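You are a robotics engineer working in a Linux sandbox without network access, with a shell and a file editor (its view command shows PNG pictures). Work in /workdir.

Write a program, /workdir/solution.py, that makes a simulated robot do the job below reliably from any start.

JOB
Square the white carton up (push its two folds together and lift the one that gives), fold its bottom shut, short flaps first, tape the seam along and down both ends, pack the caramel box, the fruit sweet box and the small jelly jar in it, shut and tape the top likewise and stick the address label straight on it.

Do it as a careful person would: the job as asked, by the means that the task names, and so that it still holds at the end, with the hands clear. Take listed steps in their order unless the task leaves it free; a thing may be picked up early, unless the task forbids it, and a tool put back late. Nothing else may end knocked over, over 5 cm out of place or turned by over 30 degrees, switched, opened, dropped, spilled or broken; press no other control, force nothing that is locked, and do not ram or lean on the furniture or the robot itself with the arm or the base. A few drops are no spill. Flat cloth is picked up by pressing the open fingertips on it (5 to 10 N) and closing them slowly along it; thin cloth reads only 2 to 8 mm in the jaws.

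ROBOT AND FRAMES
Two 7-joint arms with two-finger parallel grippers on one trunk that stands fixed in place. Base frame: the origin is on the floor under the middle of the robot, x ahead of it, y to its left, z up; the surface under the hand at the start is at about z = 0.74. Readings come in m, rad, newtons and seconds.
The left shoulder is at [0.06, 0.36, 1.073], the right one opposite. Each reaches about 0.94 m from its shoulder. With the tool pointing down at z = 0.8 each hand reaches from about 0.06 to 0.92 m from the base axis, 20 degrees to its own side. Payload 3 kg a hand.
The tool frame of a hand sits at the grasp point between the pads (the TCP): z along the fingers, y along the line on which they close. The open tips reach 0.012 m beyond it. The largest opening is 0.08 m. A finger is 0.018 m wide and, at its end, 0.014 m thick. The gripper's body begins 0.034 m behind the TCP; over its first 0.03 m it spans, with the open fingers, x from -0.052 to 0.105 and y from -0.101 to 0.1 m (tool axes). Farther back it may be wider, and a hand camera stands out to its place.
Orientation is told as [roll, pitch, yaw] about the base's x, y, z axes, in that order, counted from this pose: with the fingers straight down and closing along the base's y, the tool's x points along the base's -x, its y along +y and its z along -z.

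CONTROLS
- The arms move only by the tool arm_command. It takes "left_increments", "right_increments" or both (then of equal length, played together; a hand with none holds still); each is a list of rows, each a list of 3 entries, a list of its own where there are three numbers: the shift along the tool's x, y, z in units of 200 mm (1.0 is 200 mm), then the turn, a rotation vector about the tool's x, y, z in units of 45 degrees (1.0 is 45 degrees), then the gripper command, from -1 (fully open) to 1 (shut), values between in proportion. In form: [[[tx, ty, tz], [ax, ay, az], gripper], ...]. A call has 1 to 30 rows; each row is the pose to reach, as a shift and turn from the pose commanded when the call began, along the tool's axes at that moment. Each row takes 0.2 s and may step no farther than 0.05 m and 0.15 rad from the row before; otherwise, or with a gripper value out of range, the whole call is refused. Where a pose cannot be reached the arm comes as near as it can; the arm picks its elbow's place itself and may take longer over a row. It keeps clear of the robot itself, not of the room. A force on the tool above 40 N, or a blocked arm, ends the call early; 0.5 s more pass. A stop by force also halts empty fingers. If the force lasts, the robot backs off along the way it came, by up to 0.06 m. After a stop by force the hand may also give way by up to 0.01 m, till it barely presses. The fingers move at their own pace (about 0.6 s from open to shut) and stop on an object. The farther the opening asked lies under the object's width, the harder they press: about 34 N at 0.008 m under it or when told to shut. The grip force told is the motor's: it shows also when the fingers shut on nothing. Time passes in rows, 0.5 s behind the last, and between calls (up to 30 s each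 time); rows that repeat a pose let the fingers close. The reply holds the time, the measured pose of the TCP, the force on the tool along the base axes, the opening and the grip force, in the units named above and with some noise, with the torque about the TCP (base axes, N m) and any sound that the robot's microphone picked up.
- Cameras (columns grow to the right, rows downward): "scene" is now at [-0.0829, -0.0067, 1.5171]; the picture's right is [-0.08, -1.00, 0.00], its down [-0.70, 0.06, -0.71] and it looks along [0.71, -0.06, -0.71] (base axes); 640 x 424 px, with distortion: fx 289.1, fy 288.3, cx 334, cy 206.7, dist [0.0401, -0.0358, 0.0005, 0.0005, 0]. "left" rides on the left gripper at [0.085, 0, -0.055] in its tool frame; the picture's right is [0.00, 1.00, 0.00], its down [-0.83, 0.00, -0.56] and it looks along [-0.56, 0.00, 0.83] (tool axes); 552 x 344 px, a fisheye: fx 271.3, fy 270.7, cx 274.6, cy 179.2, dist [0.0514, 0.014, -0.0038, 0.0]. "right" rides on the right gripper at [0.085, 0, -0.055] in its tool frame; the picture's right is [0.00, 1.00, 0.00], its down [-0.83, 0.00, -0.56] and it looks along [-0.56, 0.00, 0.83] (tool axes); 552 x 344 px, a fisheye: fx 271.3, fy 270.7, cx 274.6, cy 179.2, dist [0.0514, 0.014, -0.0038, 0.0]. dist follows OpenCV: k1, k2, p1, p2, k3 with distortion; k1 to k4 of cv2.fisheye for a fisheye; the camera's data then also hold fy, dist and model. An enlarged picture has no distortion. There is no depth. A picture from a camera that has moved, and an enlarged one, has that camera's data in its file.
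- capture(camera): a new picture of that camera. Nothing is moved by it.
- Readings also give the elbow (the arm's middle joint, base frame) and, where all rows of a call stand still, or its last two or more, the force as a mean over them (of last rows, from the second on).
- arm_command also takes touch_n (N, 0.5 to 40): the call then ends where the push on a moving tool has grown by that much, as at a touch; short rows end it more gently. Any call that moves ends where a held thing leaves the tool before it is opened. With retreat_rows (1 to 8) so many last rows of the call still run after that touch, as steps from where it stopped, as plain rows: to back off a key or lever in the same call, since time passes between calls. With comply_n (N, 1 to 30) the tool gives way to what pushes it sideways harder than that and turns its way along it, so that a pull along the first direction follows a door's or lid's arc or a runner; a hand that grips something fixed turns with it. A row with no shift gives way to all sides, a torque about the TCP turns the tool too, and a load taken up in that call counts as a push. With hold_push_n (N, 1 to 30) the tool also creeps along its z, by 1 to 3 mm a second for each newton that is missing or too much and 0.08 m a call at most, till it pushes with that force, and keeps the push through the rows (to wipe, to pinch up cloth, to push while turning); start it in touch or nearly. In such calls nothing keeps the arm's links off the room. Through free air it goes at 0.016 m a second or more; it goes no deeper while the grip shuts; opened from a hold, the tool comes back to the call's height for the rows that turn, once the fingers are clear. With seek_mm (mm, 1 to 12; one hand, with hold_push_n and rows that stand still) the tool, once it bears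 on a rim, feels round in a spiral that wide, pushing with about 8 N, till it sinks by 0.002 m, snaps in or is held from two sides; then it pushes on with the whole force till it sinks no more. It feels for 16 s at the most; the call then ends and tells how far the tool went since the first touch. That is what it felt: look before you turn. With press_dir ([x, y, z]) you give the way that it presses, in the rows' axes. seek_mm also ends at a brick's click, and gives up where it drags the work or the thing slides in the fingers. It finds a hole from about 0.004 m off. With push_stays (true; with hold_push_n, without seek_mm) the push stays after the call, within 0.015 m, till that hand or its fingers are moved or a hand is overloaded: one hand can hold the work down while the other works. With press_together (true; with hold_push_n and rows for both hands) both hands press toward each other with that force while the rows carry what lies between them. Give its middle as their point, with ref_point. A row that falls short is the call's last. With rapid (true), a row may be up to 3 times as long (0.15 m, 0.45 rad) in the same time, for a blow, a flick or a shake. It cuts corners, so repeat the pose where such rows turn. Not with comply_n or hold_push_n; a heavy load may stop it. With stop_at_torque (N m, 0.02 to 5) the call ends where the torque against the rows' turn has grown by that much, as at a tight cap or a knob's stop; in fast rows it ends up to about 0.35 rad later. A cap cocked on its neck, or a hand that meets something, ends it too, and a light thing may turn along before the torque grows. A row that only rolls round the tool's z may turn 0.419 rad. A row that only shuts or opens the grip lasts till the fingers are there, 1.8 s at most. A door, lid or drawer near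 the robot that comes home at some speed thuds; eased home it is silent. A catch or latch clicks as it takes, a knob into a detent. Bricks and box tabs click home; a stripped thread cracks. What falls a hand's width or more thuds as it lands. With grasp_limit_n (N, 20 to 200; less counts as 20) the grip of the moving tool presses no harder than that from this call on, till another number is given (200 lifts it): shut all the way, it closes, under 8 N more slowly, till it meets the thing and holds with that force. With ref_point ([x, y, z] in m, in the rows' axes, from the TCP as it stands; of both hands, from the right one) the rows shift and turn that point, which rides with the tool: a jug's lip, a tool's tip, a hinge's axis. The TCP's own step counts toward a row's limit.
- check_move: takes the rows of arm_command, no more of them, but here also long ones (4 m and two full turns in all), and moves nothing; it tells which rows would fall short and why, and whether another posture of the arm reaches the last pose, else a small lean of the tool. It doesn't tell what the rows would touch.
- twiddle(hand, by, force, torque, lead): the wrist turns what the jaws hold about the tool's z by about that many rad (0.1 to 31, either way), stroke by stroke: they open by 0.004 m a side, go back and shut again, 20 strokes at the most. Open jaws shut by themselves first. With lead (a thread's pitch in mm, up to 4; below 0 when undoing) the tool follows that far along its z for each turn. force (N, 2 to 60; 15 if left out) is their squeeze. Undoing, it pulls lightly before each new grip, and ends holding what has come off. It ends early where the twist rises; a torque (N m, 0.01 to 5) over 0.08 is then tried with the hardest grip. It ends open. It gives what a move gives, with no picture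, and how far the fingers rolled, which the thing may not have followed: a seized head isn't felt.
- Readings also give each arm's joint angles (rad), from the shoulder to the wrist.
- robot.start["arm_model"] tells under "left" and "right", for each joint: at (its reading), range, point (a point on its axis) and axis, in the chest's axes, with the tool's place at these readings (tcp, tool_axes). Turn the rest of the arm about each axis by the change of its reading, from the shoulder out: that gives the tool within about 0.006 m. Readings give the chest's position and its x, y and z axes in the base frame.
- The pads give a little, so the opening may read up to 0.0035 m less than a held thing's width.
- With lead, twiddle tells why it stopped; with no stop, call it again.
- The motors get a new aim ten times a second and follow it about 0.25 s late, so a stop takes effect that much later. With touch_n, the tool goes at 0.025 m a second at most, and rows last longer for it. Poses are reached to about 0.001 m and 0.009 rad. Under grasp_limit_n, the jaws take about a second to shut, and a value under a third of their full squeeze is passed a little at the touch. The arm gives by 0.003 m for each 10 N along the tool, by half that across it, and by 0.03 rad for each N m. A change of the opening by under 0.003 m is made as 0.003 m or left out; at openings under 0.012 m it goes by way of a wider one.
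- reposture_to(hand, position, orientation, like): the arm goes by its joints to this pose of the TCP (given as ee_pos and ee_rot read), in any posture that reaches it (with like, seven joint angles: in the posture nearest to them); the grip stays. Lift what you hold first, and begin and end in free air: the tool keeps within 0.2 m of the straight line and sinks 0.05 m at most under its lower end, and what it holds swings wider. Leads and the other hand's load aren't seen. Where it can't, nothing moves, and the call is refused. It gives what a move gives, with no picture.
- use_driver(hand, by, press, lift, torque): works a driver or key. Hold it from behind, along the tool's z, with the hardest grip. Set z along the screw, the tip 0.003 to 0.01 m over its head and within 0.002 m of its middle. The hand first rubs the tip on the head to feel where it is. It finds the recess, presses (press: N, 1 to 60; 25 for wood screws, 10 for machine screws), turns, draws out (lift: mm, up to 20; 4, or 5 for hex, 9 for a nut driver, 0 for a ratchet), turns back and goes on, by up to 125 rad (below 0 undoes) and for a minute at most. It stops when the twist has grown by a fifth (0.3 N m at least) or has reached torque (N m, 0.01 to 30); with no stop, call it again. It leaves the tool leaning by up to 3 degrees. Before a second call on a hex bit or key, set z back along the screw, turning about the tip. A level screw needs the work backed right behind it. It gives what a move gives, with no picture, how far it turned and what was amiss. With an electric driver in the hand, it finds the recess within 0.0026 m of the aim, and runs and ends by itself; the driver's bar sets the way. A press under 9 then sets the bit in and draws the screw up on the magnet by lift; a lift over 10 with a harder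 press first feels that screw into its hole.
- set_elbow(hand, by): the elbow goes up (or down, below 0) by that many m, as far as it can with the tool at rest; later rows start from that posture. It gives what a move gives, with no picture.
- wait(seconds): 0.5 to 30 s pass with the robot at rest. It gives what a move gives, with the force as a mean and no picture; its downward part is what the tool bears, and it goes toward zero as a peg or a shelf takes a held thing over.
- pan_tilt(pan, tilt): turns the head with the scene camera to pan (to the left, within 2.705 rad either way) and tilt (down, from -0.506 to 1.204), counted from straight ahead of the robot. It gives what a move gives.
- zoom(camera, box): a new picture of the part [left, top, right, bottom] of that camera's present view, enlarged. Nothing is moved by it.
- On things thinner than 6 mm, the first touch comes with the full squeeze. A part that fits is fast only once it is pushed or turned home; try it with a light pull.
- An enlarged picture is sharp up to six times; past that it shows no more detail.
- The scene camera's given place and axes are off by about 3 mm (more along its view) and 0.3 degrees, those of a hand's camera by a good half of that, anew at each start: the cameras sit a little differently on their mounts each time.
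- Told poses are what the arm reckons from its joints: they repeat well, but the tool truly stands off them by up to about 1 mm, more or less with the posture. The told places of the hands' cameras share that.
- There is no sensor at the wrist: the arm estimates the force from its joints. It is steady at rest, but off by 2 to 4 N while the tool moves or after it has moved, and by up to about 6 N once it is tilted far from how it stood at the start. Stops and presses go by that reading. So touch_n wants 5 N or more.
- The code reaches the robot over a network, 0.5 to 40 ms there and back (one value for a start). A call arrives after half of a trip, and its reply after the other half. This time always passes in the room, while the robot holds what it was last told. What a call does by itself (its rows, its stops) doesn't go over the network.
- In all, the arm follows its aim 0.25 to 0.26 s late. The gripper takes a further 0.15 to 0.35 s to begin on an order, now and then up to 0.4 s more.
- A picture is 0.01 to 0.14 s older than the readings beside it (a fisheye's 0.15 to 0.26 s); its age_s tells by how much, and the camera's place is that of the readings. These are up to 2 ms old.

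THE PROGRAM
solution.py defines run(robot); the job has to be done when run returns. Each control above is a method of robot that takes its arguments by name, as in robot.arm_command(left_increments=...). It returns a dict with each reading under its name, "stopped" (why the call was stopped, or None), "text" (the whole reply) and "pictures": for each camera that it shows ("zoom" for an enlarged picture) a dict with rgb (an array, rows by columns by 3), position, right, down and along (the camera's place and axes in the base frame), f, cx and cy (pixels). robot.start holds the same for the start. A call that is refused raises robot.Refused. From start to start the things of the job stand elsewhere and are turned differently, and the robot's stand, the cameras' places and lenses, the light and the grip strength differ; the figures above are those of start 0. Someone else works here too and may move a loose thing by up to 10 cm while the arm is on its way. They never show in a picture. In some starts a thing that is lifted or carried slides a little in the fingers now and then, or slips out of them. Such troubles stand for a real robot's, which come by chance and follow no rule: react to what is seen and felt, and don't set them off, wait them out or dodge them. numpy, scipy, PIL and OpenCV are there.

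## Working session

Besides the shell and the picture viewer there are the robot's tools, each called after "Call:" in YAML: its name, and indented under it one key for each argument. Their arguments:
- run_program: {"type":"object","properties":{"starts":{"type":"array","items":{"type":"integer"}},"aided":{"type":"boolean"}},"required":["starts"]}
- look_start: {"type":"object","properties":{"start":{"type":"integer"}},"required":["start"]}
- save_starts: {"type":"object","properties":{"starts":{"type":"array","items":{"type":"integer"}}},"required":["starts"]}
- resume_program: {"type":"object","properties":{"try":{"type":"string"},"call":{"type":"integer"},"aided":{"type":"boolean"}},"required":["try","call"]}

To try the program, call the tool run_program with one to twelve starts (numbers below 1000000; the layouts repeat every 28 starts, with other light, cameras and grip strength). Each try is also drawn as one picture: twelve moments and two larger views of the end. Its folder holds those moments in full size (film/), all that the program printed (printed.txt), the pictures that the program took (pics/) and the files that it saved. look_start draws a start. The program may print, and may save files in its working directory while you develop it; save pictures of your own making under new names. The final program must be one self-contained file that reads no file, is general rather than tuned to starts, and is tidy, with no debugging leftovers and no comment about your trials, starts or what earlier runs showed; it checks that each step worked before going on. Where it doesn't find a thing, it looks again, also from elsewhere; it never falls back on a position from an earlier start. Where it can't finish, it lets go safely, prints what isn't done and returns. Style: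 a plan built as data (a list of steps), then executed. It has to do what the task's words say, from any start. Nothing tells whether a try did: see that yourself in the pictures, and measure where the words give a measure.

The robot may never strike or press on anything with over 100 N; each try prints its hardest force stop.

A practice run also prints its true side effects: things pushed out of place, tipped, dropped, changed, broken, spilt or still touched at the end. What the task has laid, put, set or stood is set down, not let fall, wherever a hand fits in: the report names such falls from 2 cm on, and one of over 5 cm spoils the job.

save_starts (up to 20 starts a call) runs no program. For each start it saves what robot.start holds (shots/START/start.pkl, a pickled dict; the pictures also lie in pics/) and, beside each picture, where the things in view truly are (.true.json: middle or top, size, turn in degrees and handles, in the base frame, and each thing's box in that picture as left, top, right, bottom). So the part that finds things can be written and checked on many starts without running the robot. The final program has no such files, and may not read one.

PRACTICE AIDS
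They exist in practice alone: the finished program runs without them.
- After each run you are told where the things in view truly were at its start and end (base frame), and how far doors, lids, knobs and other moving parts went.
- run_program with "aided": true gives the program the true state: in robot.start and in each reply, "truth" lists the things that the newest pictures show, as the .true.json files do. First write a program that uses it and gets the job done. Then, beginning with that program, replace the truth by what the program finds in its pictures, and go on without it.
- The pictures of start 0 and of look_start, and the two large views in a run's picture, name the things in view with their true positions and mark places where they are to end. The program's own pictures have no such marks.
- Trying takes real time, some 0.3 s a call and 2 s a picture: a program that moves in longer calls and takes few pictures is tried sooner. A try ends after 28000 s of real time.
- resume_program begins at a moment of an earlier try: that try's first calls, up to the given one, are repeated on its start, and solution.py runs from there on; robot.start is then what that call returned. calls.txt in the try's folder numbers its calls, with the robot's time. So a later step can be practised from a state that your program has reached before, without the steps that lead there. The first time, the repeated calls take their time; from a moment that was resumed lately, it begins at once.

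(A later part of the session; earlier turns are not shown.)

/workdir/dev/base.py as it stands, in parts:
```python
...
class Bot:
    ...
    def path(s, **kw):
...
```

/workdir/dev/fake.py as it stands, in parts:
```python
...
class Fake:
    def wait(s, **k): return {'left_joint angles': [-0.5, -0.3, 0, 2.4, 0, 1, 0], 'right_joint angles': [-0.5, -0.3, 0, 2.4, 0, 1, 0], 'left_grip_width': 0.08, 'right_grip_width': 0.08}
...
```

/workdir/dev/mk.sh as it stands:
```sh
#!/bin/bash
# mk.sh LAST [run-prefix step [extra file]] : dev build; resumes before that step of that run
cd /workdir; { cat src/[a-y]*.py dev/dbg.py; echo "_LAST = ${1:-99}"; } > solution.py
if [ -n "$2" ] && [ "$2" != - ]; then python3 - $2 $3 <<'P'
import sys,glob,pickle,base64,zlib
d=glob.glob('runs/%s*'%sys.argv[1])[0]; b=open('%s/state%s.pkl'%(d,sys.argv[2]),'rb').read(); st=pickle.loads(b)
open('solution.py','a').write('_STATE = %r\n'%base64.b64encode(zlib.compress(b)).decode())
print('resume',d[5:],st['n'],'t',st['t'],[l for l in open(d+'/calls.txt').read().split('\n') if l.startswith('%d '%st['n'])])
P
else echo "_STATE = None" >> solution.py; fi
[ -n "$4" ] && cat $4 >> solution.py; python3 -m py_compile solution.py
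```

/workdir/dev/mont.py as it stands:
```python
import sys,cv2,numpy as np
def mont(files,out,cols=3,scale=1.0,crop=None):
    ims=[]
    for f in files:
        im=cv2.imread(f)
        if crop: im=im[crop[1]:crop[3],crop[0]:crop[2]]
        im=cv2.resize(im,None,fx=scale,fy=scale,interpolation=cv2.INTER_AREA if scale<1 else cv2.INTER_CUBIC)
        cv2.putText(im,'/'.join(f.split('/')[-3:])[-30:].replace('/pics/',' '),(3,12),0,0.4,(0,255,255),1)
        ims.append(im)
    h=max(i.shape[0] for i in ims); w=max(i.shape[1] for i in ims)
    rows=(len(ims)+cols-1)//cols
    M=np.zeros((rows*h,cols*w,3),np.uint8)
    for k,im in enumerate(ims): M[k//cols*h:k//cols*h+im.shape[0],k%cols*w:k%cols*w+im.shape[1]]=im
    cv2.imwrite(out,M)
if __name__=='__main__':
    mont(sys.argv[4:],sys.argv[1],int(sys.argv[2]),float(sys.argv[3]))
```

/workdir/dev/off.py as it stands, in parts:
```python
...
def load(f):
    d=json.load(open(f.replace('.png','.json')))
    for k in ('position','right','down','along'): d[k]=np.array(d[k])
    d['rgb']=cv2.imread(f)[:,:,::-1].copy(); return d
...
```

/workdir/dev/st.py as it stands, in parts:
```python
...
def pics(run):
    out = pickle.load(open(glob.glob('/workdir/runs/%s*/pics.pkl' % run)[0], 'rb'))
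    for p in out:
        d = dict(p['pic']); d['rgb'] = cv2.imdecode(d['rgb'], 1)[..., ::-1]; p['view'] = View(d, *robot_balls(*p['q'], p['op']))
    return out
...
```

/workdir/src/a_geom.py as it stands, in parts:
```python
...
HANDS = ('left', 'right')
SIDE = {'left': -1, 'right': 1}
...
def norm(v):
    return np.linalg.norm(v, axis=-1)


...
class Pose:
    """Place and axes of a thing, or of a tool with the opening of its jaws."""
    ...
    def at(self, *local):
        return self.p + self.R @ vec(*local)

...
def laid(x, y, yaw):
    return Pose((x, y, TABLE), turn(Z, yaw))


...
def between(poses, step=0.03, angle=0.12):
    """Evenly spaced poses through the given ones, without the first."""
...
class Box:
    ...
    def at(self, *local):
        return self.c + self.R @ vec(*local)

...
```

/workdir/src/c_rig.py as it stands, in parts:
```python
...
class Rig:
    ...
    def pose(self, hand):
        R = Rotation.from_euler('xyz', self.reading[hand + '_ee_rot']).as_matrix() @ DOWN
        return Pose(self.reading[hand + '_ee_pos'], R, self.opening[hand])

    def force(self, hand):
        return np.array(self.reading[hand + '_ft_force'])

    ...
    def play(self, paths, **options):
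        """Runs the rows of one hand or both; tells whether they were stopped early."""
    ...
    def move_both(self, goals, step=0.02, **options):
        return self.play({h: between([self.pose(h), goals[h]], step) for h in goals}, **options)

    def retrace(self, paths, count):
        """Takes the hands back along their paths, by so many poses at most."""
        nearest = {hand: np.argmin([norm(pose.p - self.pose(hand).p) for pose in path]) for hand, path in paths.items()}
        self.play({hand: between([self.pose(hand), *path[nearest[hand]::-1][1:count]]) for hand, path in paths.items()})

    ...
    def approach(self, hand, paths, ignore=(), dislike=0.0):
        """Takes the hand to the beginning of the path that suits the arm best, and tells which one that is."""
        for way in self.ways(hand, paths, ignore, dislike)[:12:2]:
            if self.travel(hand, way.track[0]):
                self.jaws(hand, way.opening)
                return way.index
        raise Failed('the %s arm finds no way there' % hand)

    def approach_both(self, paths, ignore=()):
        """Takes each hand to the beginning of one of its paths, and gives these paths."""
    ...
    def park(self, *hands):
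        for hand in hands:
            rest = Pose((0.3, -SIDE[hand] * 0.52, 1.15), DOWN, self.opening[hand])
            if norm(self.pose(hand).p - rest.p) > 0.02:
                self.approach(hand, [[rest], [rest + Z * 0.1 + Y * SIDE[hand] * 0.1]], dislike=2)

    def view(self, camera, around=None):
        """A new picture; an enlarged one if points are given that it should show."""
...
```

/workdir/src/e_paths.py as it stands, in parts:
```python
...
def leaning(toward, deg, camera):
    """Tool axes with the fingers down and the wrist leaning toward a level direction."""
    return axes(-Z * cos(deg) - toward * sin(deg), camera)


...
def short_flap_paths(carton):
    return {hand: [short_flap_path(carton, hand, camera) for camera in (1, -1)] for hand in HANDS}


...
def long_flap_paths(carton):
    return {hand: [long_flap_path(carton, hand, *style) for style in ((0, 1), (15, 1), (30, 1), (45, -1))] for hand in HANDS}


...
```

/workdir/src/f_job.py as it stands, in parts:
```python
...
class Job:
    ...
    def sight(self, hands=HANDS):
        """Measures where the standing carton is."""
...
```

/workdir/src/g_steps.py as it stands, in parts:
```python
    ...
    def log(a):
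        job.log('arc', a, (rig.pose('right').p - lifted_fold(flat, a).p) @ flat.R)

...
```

View /workdir/runs/051_start0/film.png

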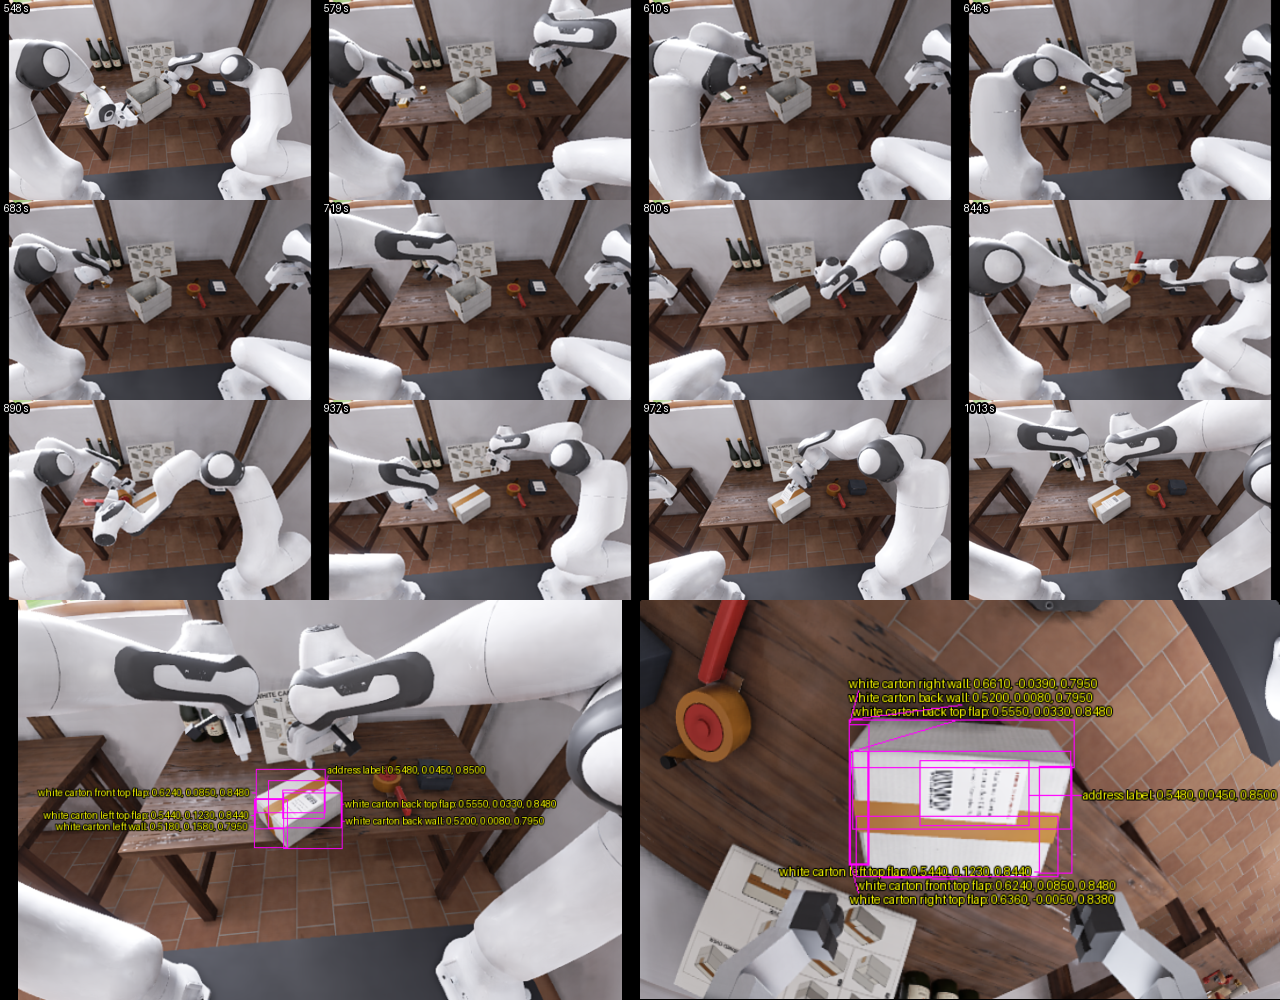

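```bash
cd /workdir; ls runs/051_start0/pics runs/051_start0/film; cat dev/fake.py dev/offl.py dev/t_plan.py
```

```text
runs/051_start0/film:
00_548s.png
01_579s.png
02_610s.png
03_646s.png
04_683s.png
05_719s.png
06_800s.png
07_844s.png
08_890s.png
09_937s.png
10_972s.png
11_1013s.png

runs/051_start0/pics:
333_left.json
333_left.png
343_right.json
343_right.png
351_left.json
351_left.png
358_left.json
358_left.png
363_left.json
363_left.png
371_right.json
371_right.png
377_left.json
377_left.png
385_left.json
385_left.png
390_left.json
390_left.png
395_left.json
395_left.png
397_left.json
397_left.png
406_right.json
406_right.png
411_left.json
411_left.png
418_left.json
418_left.png
424_left.json
424_left.png
425_right.json
425_right.png
442_left.json
442_left.png
443_right.json
443_right.png
461_right.json
461_right.png
468_left.json
468_left.png
521_left.json
521_left.png
526_right.json
526_right.png
533_right.json
533_right.png
539_left.json
539_left.png
546_scene.json
546_scene.png
547_zoom.json
547_zoom.png
548_right.json
548_right.png
571_left.json
571_left.png
572_right.json
572_right.png
exec(open('/workdir/dev/offl.py').read())
np.set_printoptions(suppress=True, linewidth=200)
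class Fake:
    def wait(s, **k): return {'left_joint angles': [-0.5, -0.3, 0, 2.4, 0, 1, 0], 'right_joint angles': [-0.5, -0.3, 0, 2.4, 0, 1, 0], 'left_grip_width': 0.08, 'right_grip_width': 0.08}
def best(rig, h, path, ign=('carton', 'arm')):
    f = rig.postures(h, path, ign)
    return (np.minimum(f[0][1] - Q_LOW, Q_HIGH - f[0][1]).min(), f[0][1]) if f else (-1, None)
from PIL import Image, ImageDraw
def draw(rig, qs, name='view/m.png', views=((-90, 90), (180, 10), (-60, 25)), S=420):
    """qs: list of {hand: q}; one row of views each."""
    W = 440; im = Image.new('RGB', (W * len(views), W * len(qs)), 'white')
    for r, q in enumerate(qs):
        for k, (az, el) in enumerate(views):
            sub = Image.new('RGB', (W, W), 'white'); d = ImageDraw.Draw(sub)
            if el == 90: right, up, to = -Y, X, Z
            else: to = vec(cos(az) * cos(el), sin(az) * cos(el), sin(el)); right = unit(np.cross(Z, to)); up = np.cross(to, right)
            P = lambda p: (W / 2 + S * 0.8 * (p - vec(0.45, 0, 1.05)) @ right, W / 2 - S * 0.8 * (p - vec(0.45, 0, 1.05)) @ up)
            for b in [b for n in rig.room for b in rig.room[n] if b.half.max() < 0.9]:
                for i in range(8):
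                    s = np.array([(i >> j & 1) * 2 - 1 for j in range(3)])
                    for j in range(3):
                        if s[j] < 0: t = s.copy(); t[j] = 1; d.line([P(b.at(*(s * b.half))), P(b.at(*(t * b.half)))], fill='black')
            B = []
            for h in q:
                m, rad = rig.balls(h, q[h][None]); n = len(rad) - len(rig.load[h])
                B += [(m[0, i] @ to, m[0, i], rad[i], (255, 160, 0) if i >= n else (120, 160, 255) if h == 'left' else (255, 150, 150)) for i in range(len(rad))]
            for _, m, rad, col in sorted(B, key=lambda b: b[0]):
                x, y = P(m); rad *= S * 0.8; d.ellipse([x - rad, y - rad, x + rad, y + rad], fill=col, outline='gray')
            im.paste(sub, (k * W, r * W))
    im.save('/workdir/' + name)
import json, glob, pickle, os, sys, time
exec(''.join(open(f).read() for f in sorted(glob.glob('/workdir/src/*.py'))))
np.set_printoptions(suppress=True, linewidth=200)
from PIL import Image
def loadpic(f):
    d = json.load(open(f[:-4] + '.json')); d['rgb'] = np.array(Image.open(f).convert('RGB')); return d
def robot_balls(ql, qr, op=(0.08, 0.08)):
    B = [body(h, np.array(q)[None], finger_balls(o)) for h, q, o in zip(HANDS, (ql, qr), op)]
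    return np.vstack([b[0][0] for b in B]), np.hstack([b[1] for b in B])
def startview(s, cam='scene'):
    d = pickle.load(open(f'/workdir/shots/{s}/start.pkl', 'rb'))
    return View(d['pictures'][cam], *robot_balls(d['left_joint angles'], d['right_joint angles']))
def T0(s):
    T = {}
    for c in ['scene', 'left', 'right']:
        for t in json.load(open(f'/workdir/shots/{s}/pics/000_{c}.true.json'))['things']: T.setdefault(t['name'], t)
    return T
def u8(a): return np.ascontiguousarray(np.nan_to_num(a).clip(0, 255).astype(np.uint8))
def sheet(ims, cols, name='view/m.png', labels=None):
    H = max(i.shape[0] for i in ims); W = max(i.shape[1] for i in ims)
    out = np.zeros((-(-len(ims) // cols) * H, cols * W, 3), np.uint8)
    for k, im in enumerate(ims):
        im = u8(im if im.ndim == 3 else np.dstack([im] * 3))
        if labels is not None: cv2.putText(im, str(labels[k]), (3, 12), 0, 0.42, (255, 255, 0), 1)
        out[k // cols * H:k // cols * H + im.shape[0], k % cols * W:k % cols * W + im.shape[1]] = im
    Image.fromarray(out).save('/workdir/' + name)
exec(open('/workdir/dev/fake.py').read())
L=pickle.load(open('/workdir/dev/layouts.pkl','rb'))
def mkjob(s):
    job=Job(Fake())
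    for n,p in L[s].items(): job.note({'gun':'tape gun'}.get(n,n),p)
    job.gun_home=job.places['tape gun']; return job
if __name__=='__main__':
  for s in map(int,sys.argv[1:]):
    job=mkjob(s); fails=[]; out=[]
    job.log=lambda *a: fails.append('%d%s'%(a[3],'bu'[a[2]<0.15])) if a[0]=='bench' else out.append(' '.join(str(np.round(x,2)) for x in a[1:4]))
    t=time.time()
    try: plan_places(job)
    except Failed as e: out.append(str(e))
    print(s,*out,'berth',(gun_berth(job,['flat carton'])-job.gun_home)[:2].round(2),{f:fails.count(f) for f in set(fails)},'%.0fs'%(time.time()-t),flush=True)
```

```bash
cd /workdir; p=runs/051_start0/pics; python3 dev/mont.py view/m.png 3 0.85 $p/351_left.png $p/358_left.png $p/377_left.png $p/385_left.png $p/411_left.png $p/418_left.png $p/424_left.png $p/442_left.png $p/468_left.png $p/521_left.png $p/526_right.png $p/548_right.png
```

```text
(no output)
```

View /workdir/view/m.png

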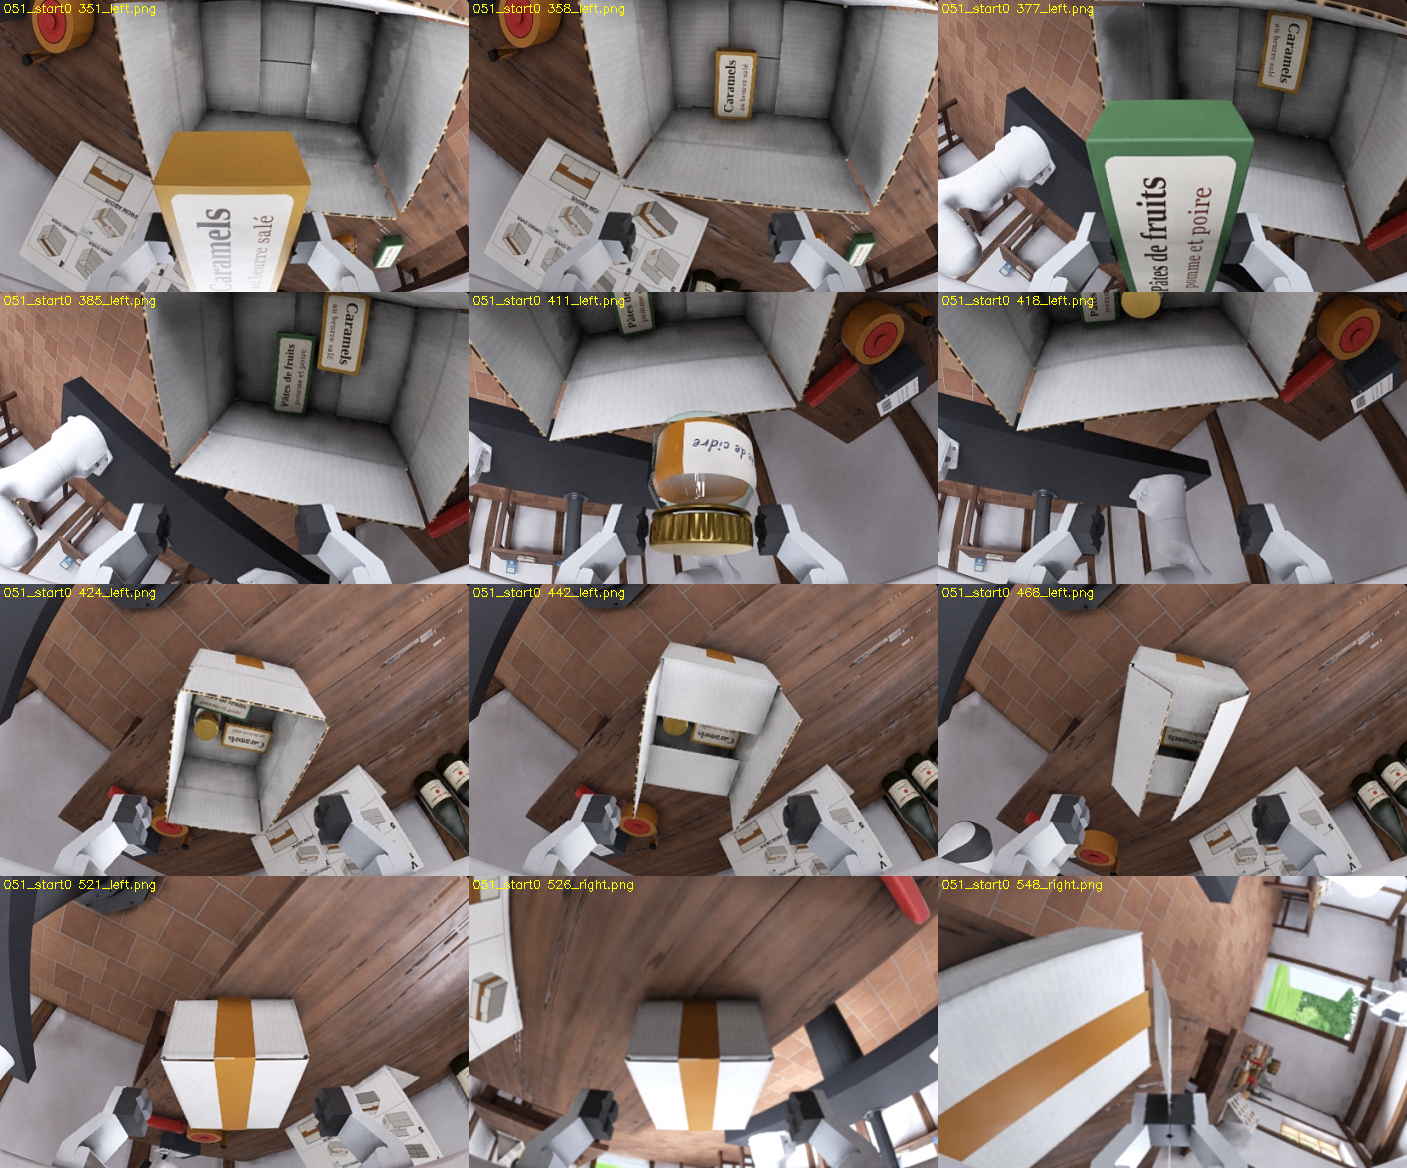

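```bash
cd /workdir; ls runs | head -8; ls runs/001*/pics runs/002*/pics | head -60; ls view | head -50
```

```text
004_start0
005_start0
006_start0
007_start0
008_start20
009_start20
010_start20
011_start20
m.png
m2.pngls: cannot access 'runs/001*/pics': No such file or directory
ls: cannot access 'runs/002*/pics': No such file or directory
```

```bash
cd /workdir; ls runs/040_start0/pics runs/041_start0/pics runs/004_start0/pics runs/005_start0/pics | grep -v json; ls pics | head; du -sh runs; df -h . | tail -1
```

```text
runs/040_start0/pics:
000_left.png
000_right.png
000_scene.png
006_scene.png
007_zoom.png
008_zoom.png

runs/041_start0/pics:
000_left.png
000_right.png
000_scene.png
006_scene.png
007_zoom.png
008_zoom.png
015_left.png
032_left.png
049_left.png
065_left.png
075_left.png
084_left.png
091_left.png
092_right.png
113_left.png
114_right.png
315M	runs
/dev/vda        252G  1.8G   80G   3% /ls: cannot access 'runs/004_start0/pics': No such file or directory
ls: cannot access 'runs/005_start0/pics': No such file or directory
```

```bash
cd /workdir; for r in 049 050; do ls runs/${r}_start0; grep -A4 '== 1[678]' runs/${r}_start0/printed.txt | cut -c1-200; done
```

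```text
calls.txt
film
film.png
pics
pics.pkl
printed.txt
solution.py
state15.pkl
state16.pkl
state17.pkl
state18.pkl
== 16 pack the jelly jar #336 t=660 real 114
  find jelly jar [ 0.782  0.435 -0.   ] 1.00 1.00 ERR -3,1/0.0
  find jelly jar [ 0.763  0.373 -0.   ] 0.99 1.00 ERR -2,0/0.0
  find jelly jar [ 0.762  0.374 -0.001] 1.00 1.00 ERR -3,1/0.0
#356 sight [0.59 0.055] [-54.6 1.6 0.8 0.5 0.7 -0.7] 0.93 ERR 0,1/-0.6 bb=90 fb=90 lb=90 rb=90 th=88.8 c=[0.59 0.054 0.795] yaw=-54.0 tilt=0.0
--
== 17 fold the short top flaps #370 t=718 real 179
#376 sight [0.59 0.053] [-54.6 1. -0.6 0.4 1.4 0.5] 0.85 ERR 0,-1/-0.8 bb=90 lb=90 rb=90 th=88.8 c=[0.59 0.055 0.795] yaw=-53.8 tilt=0.0
#384 folded F [23. -1. 9.] [-17. -0. 2.] bb=90 fb=90 lb=90 rb=90 lt=140 rt=172 th=88.8 c=[0.586 0.06 0.795] yaw=-53.9 tilt=0.0
  STOP #385 stopped in row 3 (left hand): the force on the tool passed its limit at 43 N (the readings are from after the stop); the commanded pose is now the measured one
  STOP #386 stopped in row 3 (right hand): the force on the tool passed its limit at 60 N (the readings are from after the stop); the commanded pose is now the measured one
== 18 fold the long top flaps #386 t=749 real 210
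#392 sight [0.592 0.047] [-56.2 1.3 -1.6 -0.7 2.6 0.8] 0.88 ERR -2,-3/-0.3 bb=90 fb=90 lb=90 rb=90 lt=79 rt=96 th=88.8 c=[0.595 0.05 0.795] yaw=-55.8 tilt=0.0
#400 folded F [-0. 1. -0.] [ 0. -3. 1.] bb=90 fb=90 lb=90 rb=90 bt=16 ft=8 lt=79 rt=96 th=89.1 c=[0.591 0.047 0.795] yaw=-56.0 tilt=0.0
  REFUSED arm_command row 1 steps farther than a row can; nothing moved
ne 1629, in <lambda>
calls.txt
film
film.png
pics
pics.pkl
printed.txt
solution.py
state15.pkl
state16.pkl
state17.pkl
state18.pkl
state19.pkl
state20.pkl
== 16 pack the jelly jar #336 t=656 real 116
  find jelly jar [ 0.783  0.434 -0.   ] 1.00 1.00 ERR -2,0/0.0
  find jelly jar [ 0.762  0.374 -0.   ] 1.00 1.00 ERR -3,0/0.0
  find jelly jar [ 0.762  0.373 -0.   ] 1.00 1.00 ERR -3,-1/0.0
#356 sight [0.591 0.056] [-54.3 1.4 0.7 0.7 1.1 -1. ] 0.93 ERR 1,1/-0.4 fb=90 lb=90 rb=90 th=88.8 c=[0.59 0.054 0.795] yaw=-53.8 tilt=0.0
--
== 17 fold the short top flaps #370 t=716 real 176
#376 sight [0.591 0.053] [-54.4 1.2 -0.3 0.5 1.8 -0.1] 0.92 ERR -0,-2/-0.7 bb=90 lb=90 rb=90 th=88.8 c=[0.591 0.055 0.795] yaw=-53.7 tilt=0.0
#384 folded F [ 2. -0. 2.] [-2. -1. -1.] bb=90 fb=90 lb=90 rb=90 lt=138 rt=165 th=88.8 c=[0.587 0.061 0.795] yaw=-54.0 tilt=0.0
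== 18 fold the long top flaps #386 t=752 real 212
#391 sight [0.586 0.059] [-54.5 1.2 -1.4 1.2 1.9 0.3] 0.86 ERR -1,-1/-0.5 bb=90 fb=90 lb=90 rb=90 lt=78 rt=92 th=88.8 c=[0.587 0.061 0.795] yaw=-53.9 tilt=0.0
#399 folded F [-0. 1. 1.] [ 1. -4. 2.] bb=90 fb=90 lb=90 rb=90 bt=14 ft=6 lt=78 rt=92 th=88.8 c=[0.585 0.059 0.795] yaw=-54.3 tilt=0.0
  STOP #400 stopped in row 1 (right hand): the force on the tool passed its limit at 49 N (the readings are from after the stop); the commanded pose is now the measured one
== 19 take the tape gun again #401 t=773 real 233
```

```bash
cd /workdir; cat > /tmp/x.py <<'E'
def extra(job):
    rig = job.rig
    job.sight()
    carton = job.carton
    paths = rig.approach_both(short_flap_paths(carton), ['carton'])
    first = 0
    for hold in (30, 30, 60):
        rig.play({hand: between([rig.pose(hand)] + path[first:-7], 0.006) for hand, path in paths.items()}, touch_n=18)
        job.log('folded')
        for _ in range(hold // 30): rig.robot.wait(seconds=30)
        rig.retrace(paths, 19)
        job.log('back')
        for t in (3, 20):
            rig.robot.wait(seconds=t); rig.play({'left': [rig.pose('left')]}); job.log('after', t)
        first = 14
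    rig.retrace(paths, 9)
    rig.move_both({hand: rig.pose(hand) + carton.u * SIDE[hand] * 0.07 + Z * 0.02 for hand in HANDS})
    rig.park(*HANDS)
    rig.view('scene')
    L = laid(*job.places['leaflet'])
    rig.view('scene', [L.at(0, -0.22, 0), L.at(0, 0.22, 0), L.at(0.13, -0.22, 0.28), L.at(0.13, 0.22, 0.28)])
    rig.approach('right', [[Pose(L.at(-0.16, 0, 0.27), leaning(-L.R[:, 0], a, -L.R[:, 0]), 0.08)] for a in (15, 5)], dislike=1)
    rig.view('right')
    rig.view('right', [L.at(0, -0.22, 0), L.at(0, 0.22, 0), L.at(0.13, -0.22, 0.28), L.at(0.13, 0.22, 0.28)])
E
dev/mk.sh 16 051 17 /tmp/x.py
```

```text
resume 051_start0 366 t 714.1 ['366 714.1 s capture']
```

Call:
resume_program:
  try: "051_start0"
  call: 366
  aided: true

```text
start 0: the program ran to its end; ended at 979 s after 50 calls; force stops 0; side effects: none; picture: runs/052_start0/film.png
truly, at the start (base frame, m): white carton middle [0.647, 0.03, 0.742], turned -77.0 degrees; caramel box middle [0.574, 0.294, 0.757], turned -132.0 degrees; white carton inside top [0.601, 0.019, 0.828], turned -77.0 degrees; fruit sweet box middle [0.681, 0.316, 0.755], turned -108.0 degrees; small jelly jar middle [0.833, 0.338, 0.769], turned -159.0 degrees; address label middle [0.706, -0.485, 0.815], turned -97.0 degrees; white carton back bottom flap middle [0.59, -0.157, 0.752], turned to 0.0 degrees (shut 90.0, open 0.0); white carton back wall middle [0.684, -0.136, 0.752], turned to 178.0 degrees (shut 90.0, open 0.0); red tape gun middle [0.697, -0.328, 0.769], turned 4.0 degrees; white carton back top flap middle [0.778, -0.115, 0.752], turned to 0.0 degrees (shut 90.0, open 0.0); white carton front bottom flap middle [0.553, 0.009, 0.742], turned to 0.0 degrees (shut 90.0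, open 0.0); white carton left bottom flap middle [0.549, 0.044, 0.749], turned to 0.0 degrees (shut 90.0, open 0.0); white carton left wall middle [0.639, 0.064, 0.749], turned to 2.0 degrees (shut 90.0, open 0.0); white carton front top flap middle [0.741, 0.051, 0.742], turned to 0.0 degrees (shut 90.0, open 0.0); white carton left top flap middle [0.729, 0.084, 0.749], turned to 0.0 degrees (shut 90.0, open 0.0); label feeder middle [0.732, -0.488, 0.777], turned -97.0 degrees
truly, at the end (base frame, m): white carton middle [0.664, 0.106, 0.795], turned -54.0 degrees; caramel box middle [0.639, 0.055, 0.763], turned -143.0 degrees; white carton inside top [0.593, 0.055, 0.748], turned -54.0 degrees; fruit sweet box middle [0.549, 0.07, 0.762], turned 31.0 degrees; small jelly jar middle [0.562, 0.019, 0.774], turned 86.0 degrees; address label middle [0.706, -0.485, 0.815], turned -97.0 degrees; white carton front top flap middle [0.664, 0.107, 0.891], turned to -0.1 degrees (shut 90.0, open 0.0); white carton right top flap middle [0.64, -0.01, 0.843], turned to 91.2 degrees (shut 90.0, open 0.0); white carton right wall middle [0.666, -0.045, 0.795], turned to 88.8 degrees (shut 90.0, open 0.0); white carton back top flap middle [0.526, 0.002, 0.891], turned to 0.6 degrees (shut 90.0, open 0.0); leaflet middle [1.045, 0.026, 0.873], turned -79.0 degrees; white carton right bottom flap middle [0.64, -0.01, 0.745], turned to 89.7 degrees (shut 90.0, open 0.0); white carton left top flap middle [0.549, 0.118, 0.848], turned to 85.4 degrees (shut 90.0, open 0.0); white carton front bottom flap middle [0.629, 0.081, 0.742], turned to 90.0 degrees (shut 90.0, open 0.0); white carton back wall middle [0.525, 0.002, 0.795], turned to 91.2 degrees (shut 90.0, open 0.0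); white carton back bottom flap middle [0.56, 0.027, 0.742], turned to 90.0 degrees (shut 90.0, open 0.0)
truly, parts that move: white carton back bottom flap turns from 90 (shut) to 0 (open) degrees: 0 at the start, 0 to 90.3 on the way, 90 at the end; white carton back wall turns from 90 (shut) to 0 (open) degrees: 178 at the start, 91.2 to 178 on the way, 91.2 at the end; white carton back top flap turns from 90 (shut) to 0 (open) degrees: 0 at the start, 0 to 0.9 on the way, 0.6 at the end; white carton front bottom flap turns from 90 (shut) to 0 (open) degrees: 0 at the start, 0 to 90.2 on the way, 90 at the end; white carton left bottom flap turns from 90 (shut) to 0 (open) degrees: 0 at the start, 0 to 90 on the way, 89.7 at the end; white carton left wall turns from 90 (shut) to 0 (open) degrees: 2 at the start, 2 to 88.8 on the way, 88.8 at the end; white carton front top flap turns from 90 (shut) to 0 (open) degrees: 0 at the start, -0.1 to 0.6 on the way, -0.1 at the end; white carton left top flap turns from 90 (shut) to 0 (open) degrees: 0 at the start, 0 to 140.2 on the way, 85.4 at the end
#373 sight [0.595 0.053] [-54.5 0.4 -1.6 1.6 0.9 0.8] 0.87 ERR 1,-2/-0.8 th=88.8 c=[0.594 0.055 0.795] yaw=-53.7 tilt=0.0
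#381 folded F [10. -1. 1.] [-6. 1. 1.] lt=140 rt=148 th=88.8 c=[0.595 0.054 0.795] yaw=-54.0 tilt=0.0
#383 back F [-0. -0. -1.] [-0. 2. 0.] lt=85 rt=91 th=88.8 c=[0.595 0.054 0.795] yaw=-54.0 tilt=0.0
#385 after 3 F [-0. -0. -1.] [1. 1. 1.] lt=85 rt=91 th=88.8 c=[0.595 0.054 0.795] yaw=-54.0 tilt=0.0
#387 after 20 F [-0. -0. -1.] [1. 1. 1.] lt=85 rt=91 th=88.8 c=[0.595 0.054 0.795] yaw=-54.0 tilt=0.0
#388 folded F [ 5. -1. 2.] [-3. 0. 0.] lt=140 rt=145 th=88.8 c=[0.595 0.054 0.795] yaw=-54.0 tilt=0.0
#390 back F [-0. -1. -0.] [ 2. 0. -1.] lt=85 rt=91 th=88.8 c=[0.595 0.054 0.795] yaw=-54.0 tilt=0.0
#392 after 3 F [-1. -0. -1.] [ 2. -0. -1.] lt=85 rt=91 th=88.8 c=[0.595 0.054 0.795] yaw=-54.0 tilt=0.0
#394 after 20 F [-1. -0. -0.] [ 2. -0. -1.] lt=85 rt=91 th=88.8 c=[0.595 0.054 0.795] yaw=-54.0 tilt=0.0
#395 folded F [ 5. -2. 1.] [-4. -0. -0.] lt=140 rt=145 th=88.8 c=[0.595 0.054 0.795] yaw=-54.0 tilt=0.0
#398 back F [-1. -1. -1.] [ 1. 2. -0.] lt=85 rt=91 th=88.8 c=[0.595 0.054 0.795] yaw=-54.1 tilt=0.0
#400 after 3 F [-1. -1. -1.] [0. 2. 0.] lt=85 rt=91 th=88.8 c=[0.595 0.054 0.795] yaw=-54.1 tilt=0.0
#402 after 20 F [-1. -1. -1.] [0. 2. 0.] lt=85 rt=91 th=88.8 c=[0.595 0.054 0.795] yaw=-54.1 tilt=0.0
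END #416 real 291
```

```bash
cd /workdir; ls runs/052_start0/pics | grep png; cat > /tmp/x.py <<'E'
def extra(job):
    rig = job.rig
    job.sight()
    carton = job.carton
    paths = rig.approach_both(long_flap_paths(carton), ['carton'])
    for k in range(4):
        near = {hand: np.argmin([norm(pose.p - rig.pose(hand).p) for pose in path]) for hand, path in paths.items()}
        stop = rig.play({hand: between([rig.pose(hand)] + path[near[hand] + 1:], 0.003) for hand, path in paths.items()}, touch_n=18 if k == 0 else 6)
        job.log('folded', stop)
        if not stop: break
        rig.robot.wait(seconds=15); rig.play({'left': [rig.pose('left')]}); job.log('waited')
        base = {h: rig.pose(h) for h in HANDS}
        rig.play({h: [base[h] + carton.u * SIDE[h] * 0.004 * s for s in (1, 1, -1, -1) * 6 + (0,)] for h in HANDS}); job.log('wiggled')
        if max(norm(rig.force(h)) for h in HANDS) > 26: break
    rig.retrace(paths, 14)
    job.log('back')
E
dev/mk.sh 17 050 18 /tmp/x.py; cp $(ls runs/052_start0/pics/*zoom.png | tail -1) view/leaflet.png
```

```text
419_left.png
426_left.png
427_right.png
468_scene.png
469_zoom.png
473_right.png
474_zoom.png
resume 050_start0 386 t 751.7 ['386 751.7 s arm_command']
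```

View /workdir/view/leaflet.png

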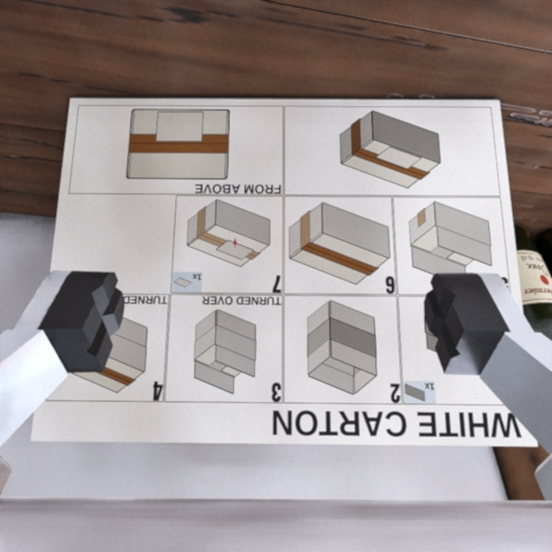

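Call:
resume_program:
  try: "050_start0"
  call: 386
  aided: true

```text
start 0: the program ran to its end; ended at 866 s after 30 calls; force stops 0; side effects: none; picture: runs/053_start0/film.png
truly, at the start (base frame, m): white carton middle [0.647, 0.03, 0.742], turned -77.0 degrees; caramel box middle [0.574, 0.294, 0.757], turned -132.0 degrees; white carton inside top [0.601, 0.019, 0.828], turned -77.0 degrees; fruit sweet box middle [0.681, 0.316, 0.755], turned -108.0 degrees; small jelly jar middle [0.833, 0.338, 0.769], turned -159.0 degrees; address label middle [0.706, -0.485, 0.815], turned -97.0 degrees; white carton back bottom flap middle [0.59, -0.157, 0.752], turned to 0.0 degrees (shut 90.0, open 0.0); white carton back wall middle [0.684, -0.136, 0.752], turned to 178.0 degrees (shut 90.0, open 0.0); red tape gun middle [0.697, -0.328, 0.769], turned 4.0 degrees; white carton back top flap middle [0.778, -0.115, 0.752], turned to 0.0 degrees (shut 90.0, open 0.0); white carton front bottom flap middle [0.553, 0.009, 0.742], turned to 0.0 degrees (shut 90.0, open 0.0); white carton left bottom flap middle [0.549, 0.044, 0.749], turned to 0.0 degrees (shut 90.0, open 0.0); white carton left wall middle [0.639, 0.064, 0.749], turned to 2.0 degrees (shut 90.0, open 0.0); white carton front top flap middle [0.741, 0.051, 0.742], turned to 0.0 degrees (shut 90.0, open 0.0); white carton left top flap middle [0.729, 0.084, 0.749], turned to 0.0 degrees (shut 90.0, open 0.0); label feeder middle [0.732, -0.488, 0.777], turned -97.0 degrees
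truly, at the end (base frame, m): white carton middle [0.656, 0.111, 0.795], turned -55.0 degrees; caramel box middle [0.629, 0.062, 0.763], turned -145.0 degrees; small jelly jar middle [0.555, 0.021, 0.774], turned 85.0 degrees; address label middle [0.706, -0.485, 0.815], turned -97.0 degrees; white carton back top flap middle [0.519, 0.01, 0.891], turned to 4.6 degrees (shut 90.0, open 0.0); white carton front top flap middle [0.655, 0.11, 0.891], turned to 1.3 degrees (shut 90.0, open 0.0); white carton back wall middle [0.516, 0.008, 0.795], turned to 91.1 degrees (shut 90.0, open 0.0); white carton left top flap middle [0.54, 0.125, 0.853], turned to 77.5 degrees (shut 90.0, open 0.0); white carton right top flap middle [0.631, -0.005, 0.843], turned to 91.4 degrees (shut 90.0, open 0.0); white carton back bottom flap middle [0.551, 0.033, 0.742], turned to 90.0 degrees (shut 90.0, open 0.0); white carton left wall middle [0.515, 0.159, 0.795], turned to 88.9 degrees (shut 90.0, open 0.0); white carton right bottom flap middle [0.631, -0.005, 0.745], turned to 89.7 degrees (shut 90.0, open 0.0); leaflet middle [1.045, 0.026, 0.873], turned -79.0 degrees; red tape gun middle [0.694, -0.306, 0.769], turned 3.0 degrees
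truly, parts that move: white carton back bottom flap turns from 90 (shut) to 0 (open) degrees: 0 at the start, 0 to 90.3 on the way, 90 at the end; white carton back wall turns from 90 (shut) to 0 (open) degrees: 178 at the start, 91.1 to 178 on the way, 91.1 at the end; white carton back top flap turns from 90 (shut) to 0 (open) degrees: 0 at the start, 0 to 15.1 on the way, 4.6 at the end; white carton front bottom flap turns from 90 (shut) to 0 (open) degrees: 0 at the start, 0 to 90.2 on the way, 90 at the end; white carton left bottom flap turns from 90 (shut) to 0 (open) degrees: 0 at the start, 0 to 90 on the way, 89.7 at the end; white carton left wall turns from 90 (shut) to 0 (open) degrees: 2 at the start, 2 to 88.9 on the way, 88.9 at the end; white carton front top flap turns from 90 (shut) to 0 (open) degrees: 0 at the start, -0.2 to 6.2 on the way, 1.3 at the end; white carton left top flap turns from 90 (shut) to 0 (open) degrees: 0 at the start, 0 to 138.4 on the way, 77.5 at the end
#392 sight [0.586 0.059] [-54.5 1.4 -1.4 1.2 1.9 0.8] 0.86 ERR -1,-1/-0.6 lt=78 rt=92 th=88.8 c=[0.587 0.061 0.795] yaw=-53.9 tilt=0.0
#400 folded True F [ 1. 1. -0.] [ 1. -5. 2.] bt=14 ft=6 lt=78 rt=92 th=88.8 c=[0.584 0.058 0.795] yaw=-54.4 tilt=0.0
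#402 waited F [1. 2. 0.] [ 1. -5. 2.] bt=14 ft=6 lt=78 rt=92 th=88.8 c=[0.584 0.058 0.795] yaw=-54.4 tilt=0.0
#403 wiggled F [ 1. 3. -0.] [ 1. -8. 1.] bt=14 ft=6 lt=78 rt=92 th=88.8 c=[0.584 0.058 0.795] yaw=-54.4 tilt=0.0
#404 folded True F [0. 2. 0.] [ 1. -7. 0.] bt=14 ft=6 lt=78 rt=92 th=88.8 c=[0.584 0.058 0.795] yaw=-54.3 tilt=0.0
#406 waited F [-0. 2. 1.] [ 1. -5. 0.] bt=15 ft=6 lt=78 rt=92 th=88.8 c=[0.584 0.058 0.795] yaw=-54.3 tilt=0.0
#407 wiggled F [ 1. 2. -0.] [ 1. -6. 1.] bt=15 ft=6 lt=78 rt=92 th=88.9 c=[0.585 0.058 0.795] yaw=-54.2 tilt=0.0
#408 folded True F [1. 0. 0.] [ 0. -6. 2.] bt=15 ft=6 lt=78 rt=92 th=88.9 c=[0.585 0.059 0.795] yaw=-54.3 tilt=0.0
#410 waited F [1. 0. 0.] [ 0. -6. 2.] bt=15 ft=6 lt=78 rt=92 th=88.9 c=[0.585 0.059 0.795] yaw=-54.3 tilt=0.0
#411 wiggled F [ 0. 1. -1.] [ 1. -5. 1.] bt=14 ft=6 lt=78 rt=91 th=88.9 c=[0.586 0.059 0.795] yaw=-54.5 tilt=0.0
#412 folded True F [-0. -0. -1.] [-0. -5. 1.] bt=15 ft=5 lt=78 rt=91 th=88.9 c=[0.586 0.059 0.795] yaw=-54.6 tilt=0.0
#414 waited F [-0. 0. -1.] [ 0. -5. 1.] bt=15 ft=5 lt=78 rt=91 th=88.9 c=[0.586 0.059 0.795] yaw=-54.6 tilt=0.0
#415 wiggled F [0. 1. 0.] [ 0. -5. 0.] bt=14 ft=6 lt=78 rt=91 th=88.9 c=[0.586 0.059 0.795] yaw=-54.6 tilt=0.0
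#416 back F [-1. -3. -1.] [ 2. 2. -1.] bt=5 lt=78 rt=91 th=88.9 c=[0.586 0.059 0.795] yaw=-54.6 tilt=0.0
END #416 real 190
```

```bash
cd /workdir
ls runs | tail -3; cat runs/051_start0/calls.txt | sed -n 1,5p; python3 - <<'E'
import pickle
for s in (0,):
    d=pickle.load(open('/workdir/runs/051_start0/pics.pkl','rb'))
    for p in d:
        if 'pack' in p['tag'] or 'short' in p['tag']:
            print(p['n'],p['cam'],[(n[:5],t['centre'],t['yaw'],t.get('tilt')) for n,t in p['T'].items() if 'box' in n or 'jar' in n])
    print([ (n,t.get('size')) for n,t in d[-1]['T'].items()])
E
```

```text
051_start0
052_start0
053_start0
1 1.0 s wait
2 3.0 s reposture_to
3 5.4 s reposture_to
4 6.9 s reposture_to
5 7.0 s capture
285 left [('caram', [0.586, 0.481, 0.757], -180.0, 0), ('fruit', [0.733, 0.558, 0.755], -134.0, 0), ('small', [0.785, 0.434, 0.769], -159.0, 0)]
295 right [('caram', [0.586, 0.48, 0.857], -180.0, 0), ('fruit', [0.733, 0.558, 0.755], -134.0, 0), ('small', [0.785, 0.434, 0.769], -159.0, 0)]
302 left [('caram', [0.624, 0.051, 1.007], -144.0, 11), ('fruit', [0.733, 0.558, 0.755], -134.0, 0), ('small', [0.785, 0.434, 0.769], -159.0, 0)]
309 left [('caram', [0.635, 0.056, 0.763], -144.0, 6), ('fruit', [0.733, 0.558, 0.755], -134.0, 0), ('small', [0.785, 0.434, 0.769], -159.0, 0)]
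313 left [('caram', [0.635, 0.056, 0.763], -144.0, 6), ('fruit', [0.733, 0.558, 0.755], -134.0, 0), ('small', [0.785, 0.434, 0.769], -159.0, 0)]
321 right [('caram', [0.635, 0.056, 0.763], -144.0, 6), ('fruit', [0.734, 0.557, 0.856], -134.0, 1), ('small', [0.785, 0.434, 0.769], -159.0, 0)]
327 left [('caram', [0.635, 0.056, 0.763], -144.0, 6), ('fruit', [0.56, 0.073, 1.01], 36.0, 21), ('small', [0.785, 0.434, 0.769], -159.0, 0)]
334 left [('caram', [0.637, 0.053, 0.763], -143.0, 6), ('fruit', [0.551, 0.064, 0.762], 36.0, 8), ('small', [0.785, 0.434, 0.769], -159.0, 0)]
339 left [('caram', [0.637, 0.053, 0.763], -143.0, 6), ('fruit', [0.551, 0.064, 0.762], 36.0, 8), ('small', [0.785, 0.434, 0.769], -159.0, 0)]
344 left [('caram', [0.637, 0.053, 0.763], -143.0, 6), ('fruit', [0.551, 0.064, 0.762], 36.0, 8), ('small', [0.765, 0.373, 0.769], -159.0, 0)]
346 left [('caram', [0.637, 0.053, 0.763], -143.0, 6), ('fruit', [0.551, 0.064, 0.762], 36.0, 8), ('small', [0.765, 0.373, 0.769], -159.0, 0)]
354 right [('caram', [0.637, 0.053, 0.763], -143.0, 6), ('fruit', [0.551, 0.064, 0.762], 36.0, 8), ('small', [0.747, 0.382, 0.867], -159.0, 0)]
359 left [('caram', [0.637, 0.053, 0.763], -143.0, 6), ('fruit', [0.551, 0.064, 0.762], 36.0, 8), ('small', [0.573, 0.021, 1.019], 85.0, 9)]
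366 left [('caram', [0.639, 0.055, 0.763], -143.0, 6), ('fruit', [0.549, 0.071, 0.762], 31.0, 0), ('small', [0.563, 0.019, 0.774], 86.0, 4)]
371 left [('caram', [0.639, 0.055, 0.763], -143.0, 6), ('fruit', [0.549, 0.071, 0.762], 31.0, 0), ('small', [0.563, 0.019, 0.774], 86.0, 4)]
372 right [('caram', [0.639, 0.055, 0.763], -143.0, 6), ('fruit', [0.549, 0.071, 0.762], 31.0, 0), ('small', [0.563, 0.019, 0.774], 86.0, 4)]
[('white carton', [0.24, 0.106, 0.004]), ('caramel box', [0.095, 0.052, 0.034]), ('fruit sweet box', [0.11, 0.048, 0.03]), ('small jelly jar', [0.052, 0.052, 0.058]), ('address label', [0.076, 0.114, 0.0]), ('white carton left wall', None), ('white carton right wall', None), ('white carton right top flap', None), ('white carton left top flap', None), ('white carton left bottom flap', None), ('white carton right bottom flap', None), ('white carton front bottom flap', None), ('white carton back bottom flap', None), ('white carton back wall', None), ('white carton front top flap', None), ('white carton back top flap', None), ('red tape gun', [0.307, 0.125, 0.058]), ('leaflet', [0.42, 0.193, 0.265]), ('white carton inside', [0.228, 0.158]), ('cider bottle', [0.08, 0.08, 0.31]), ('label feeder', [0.12, 0.118, 0.075])]
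```

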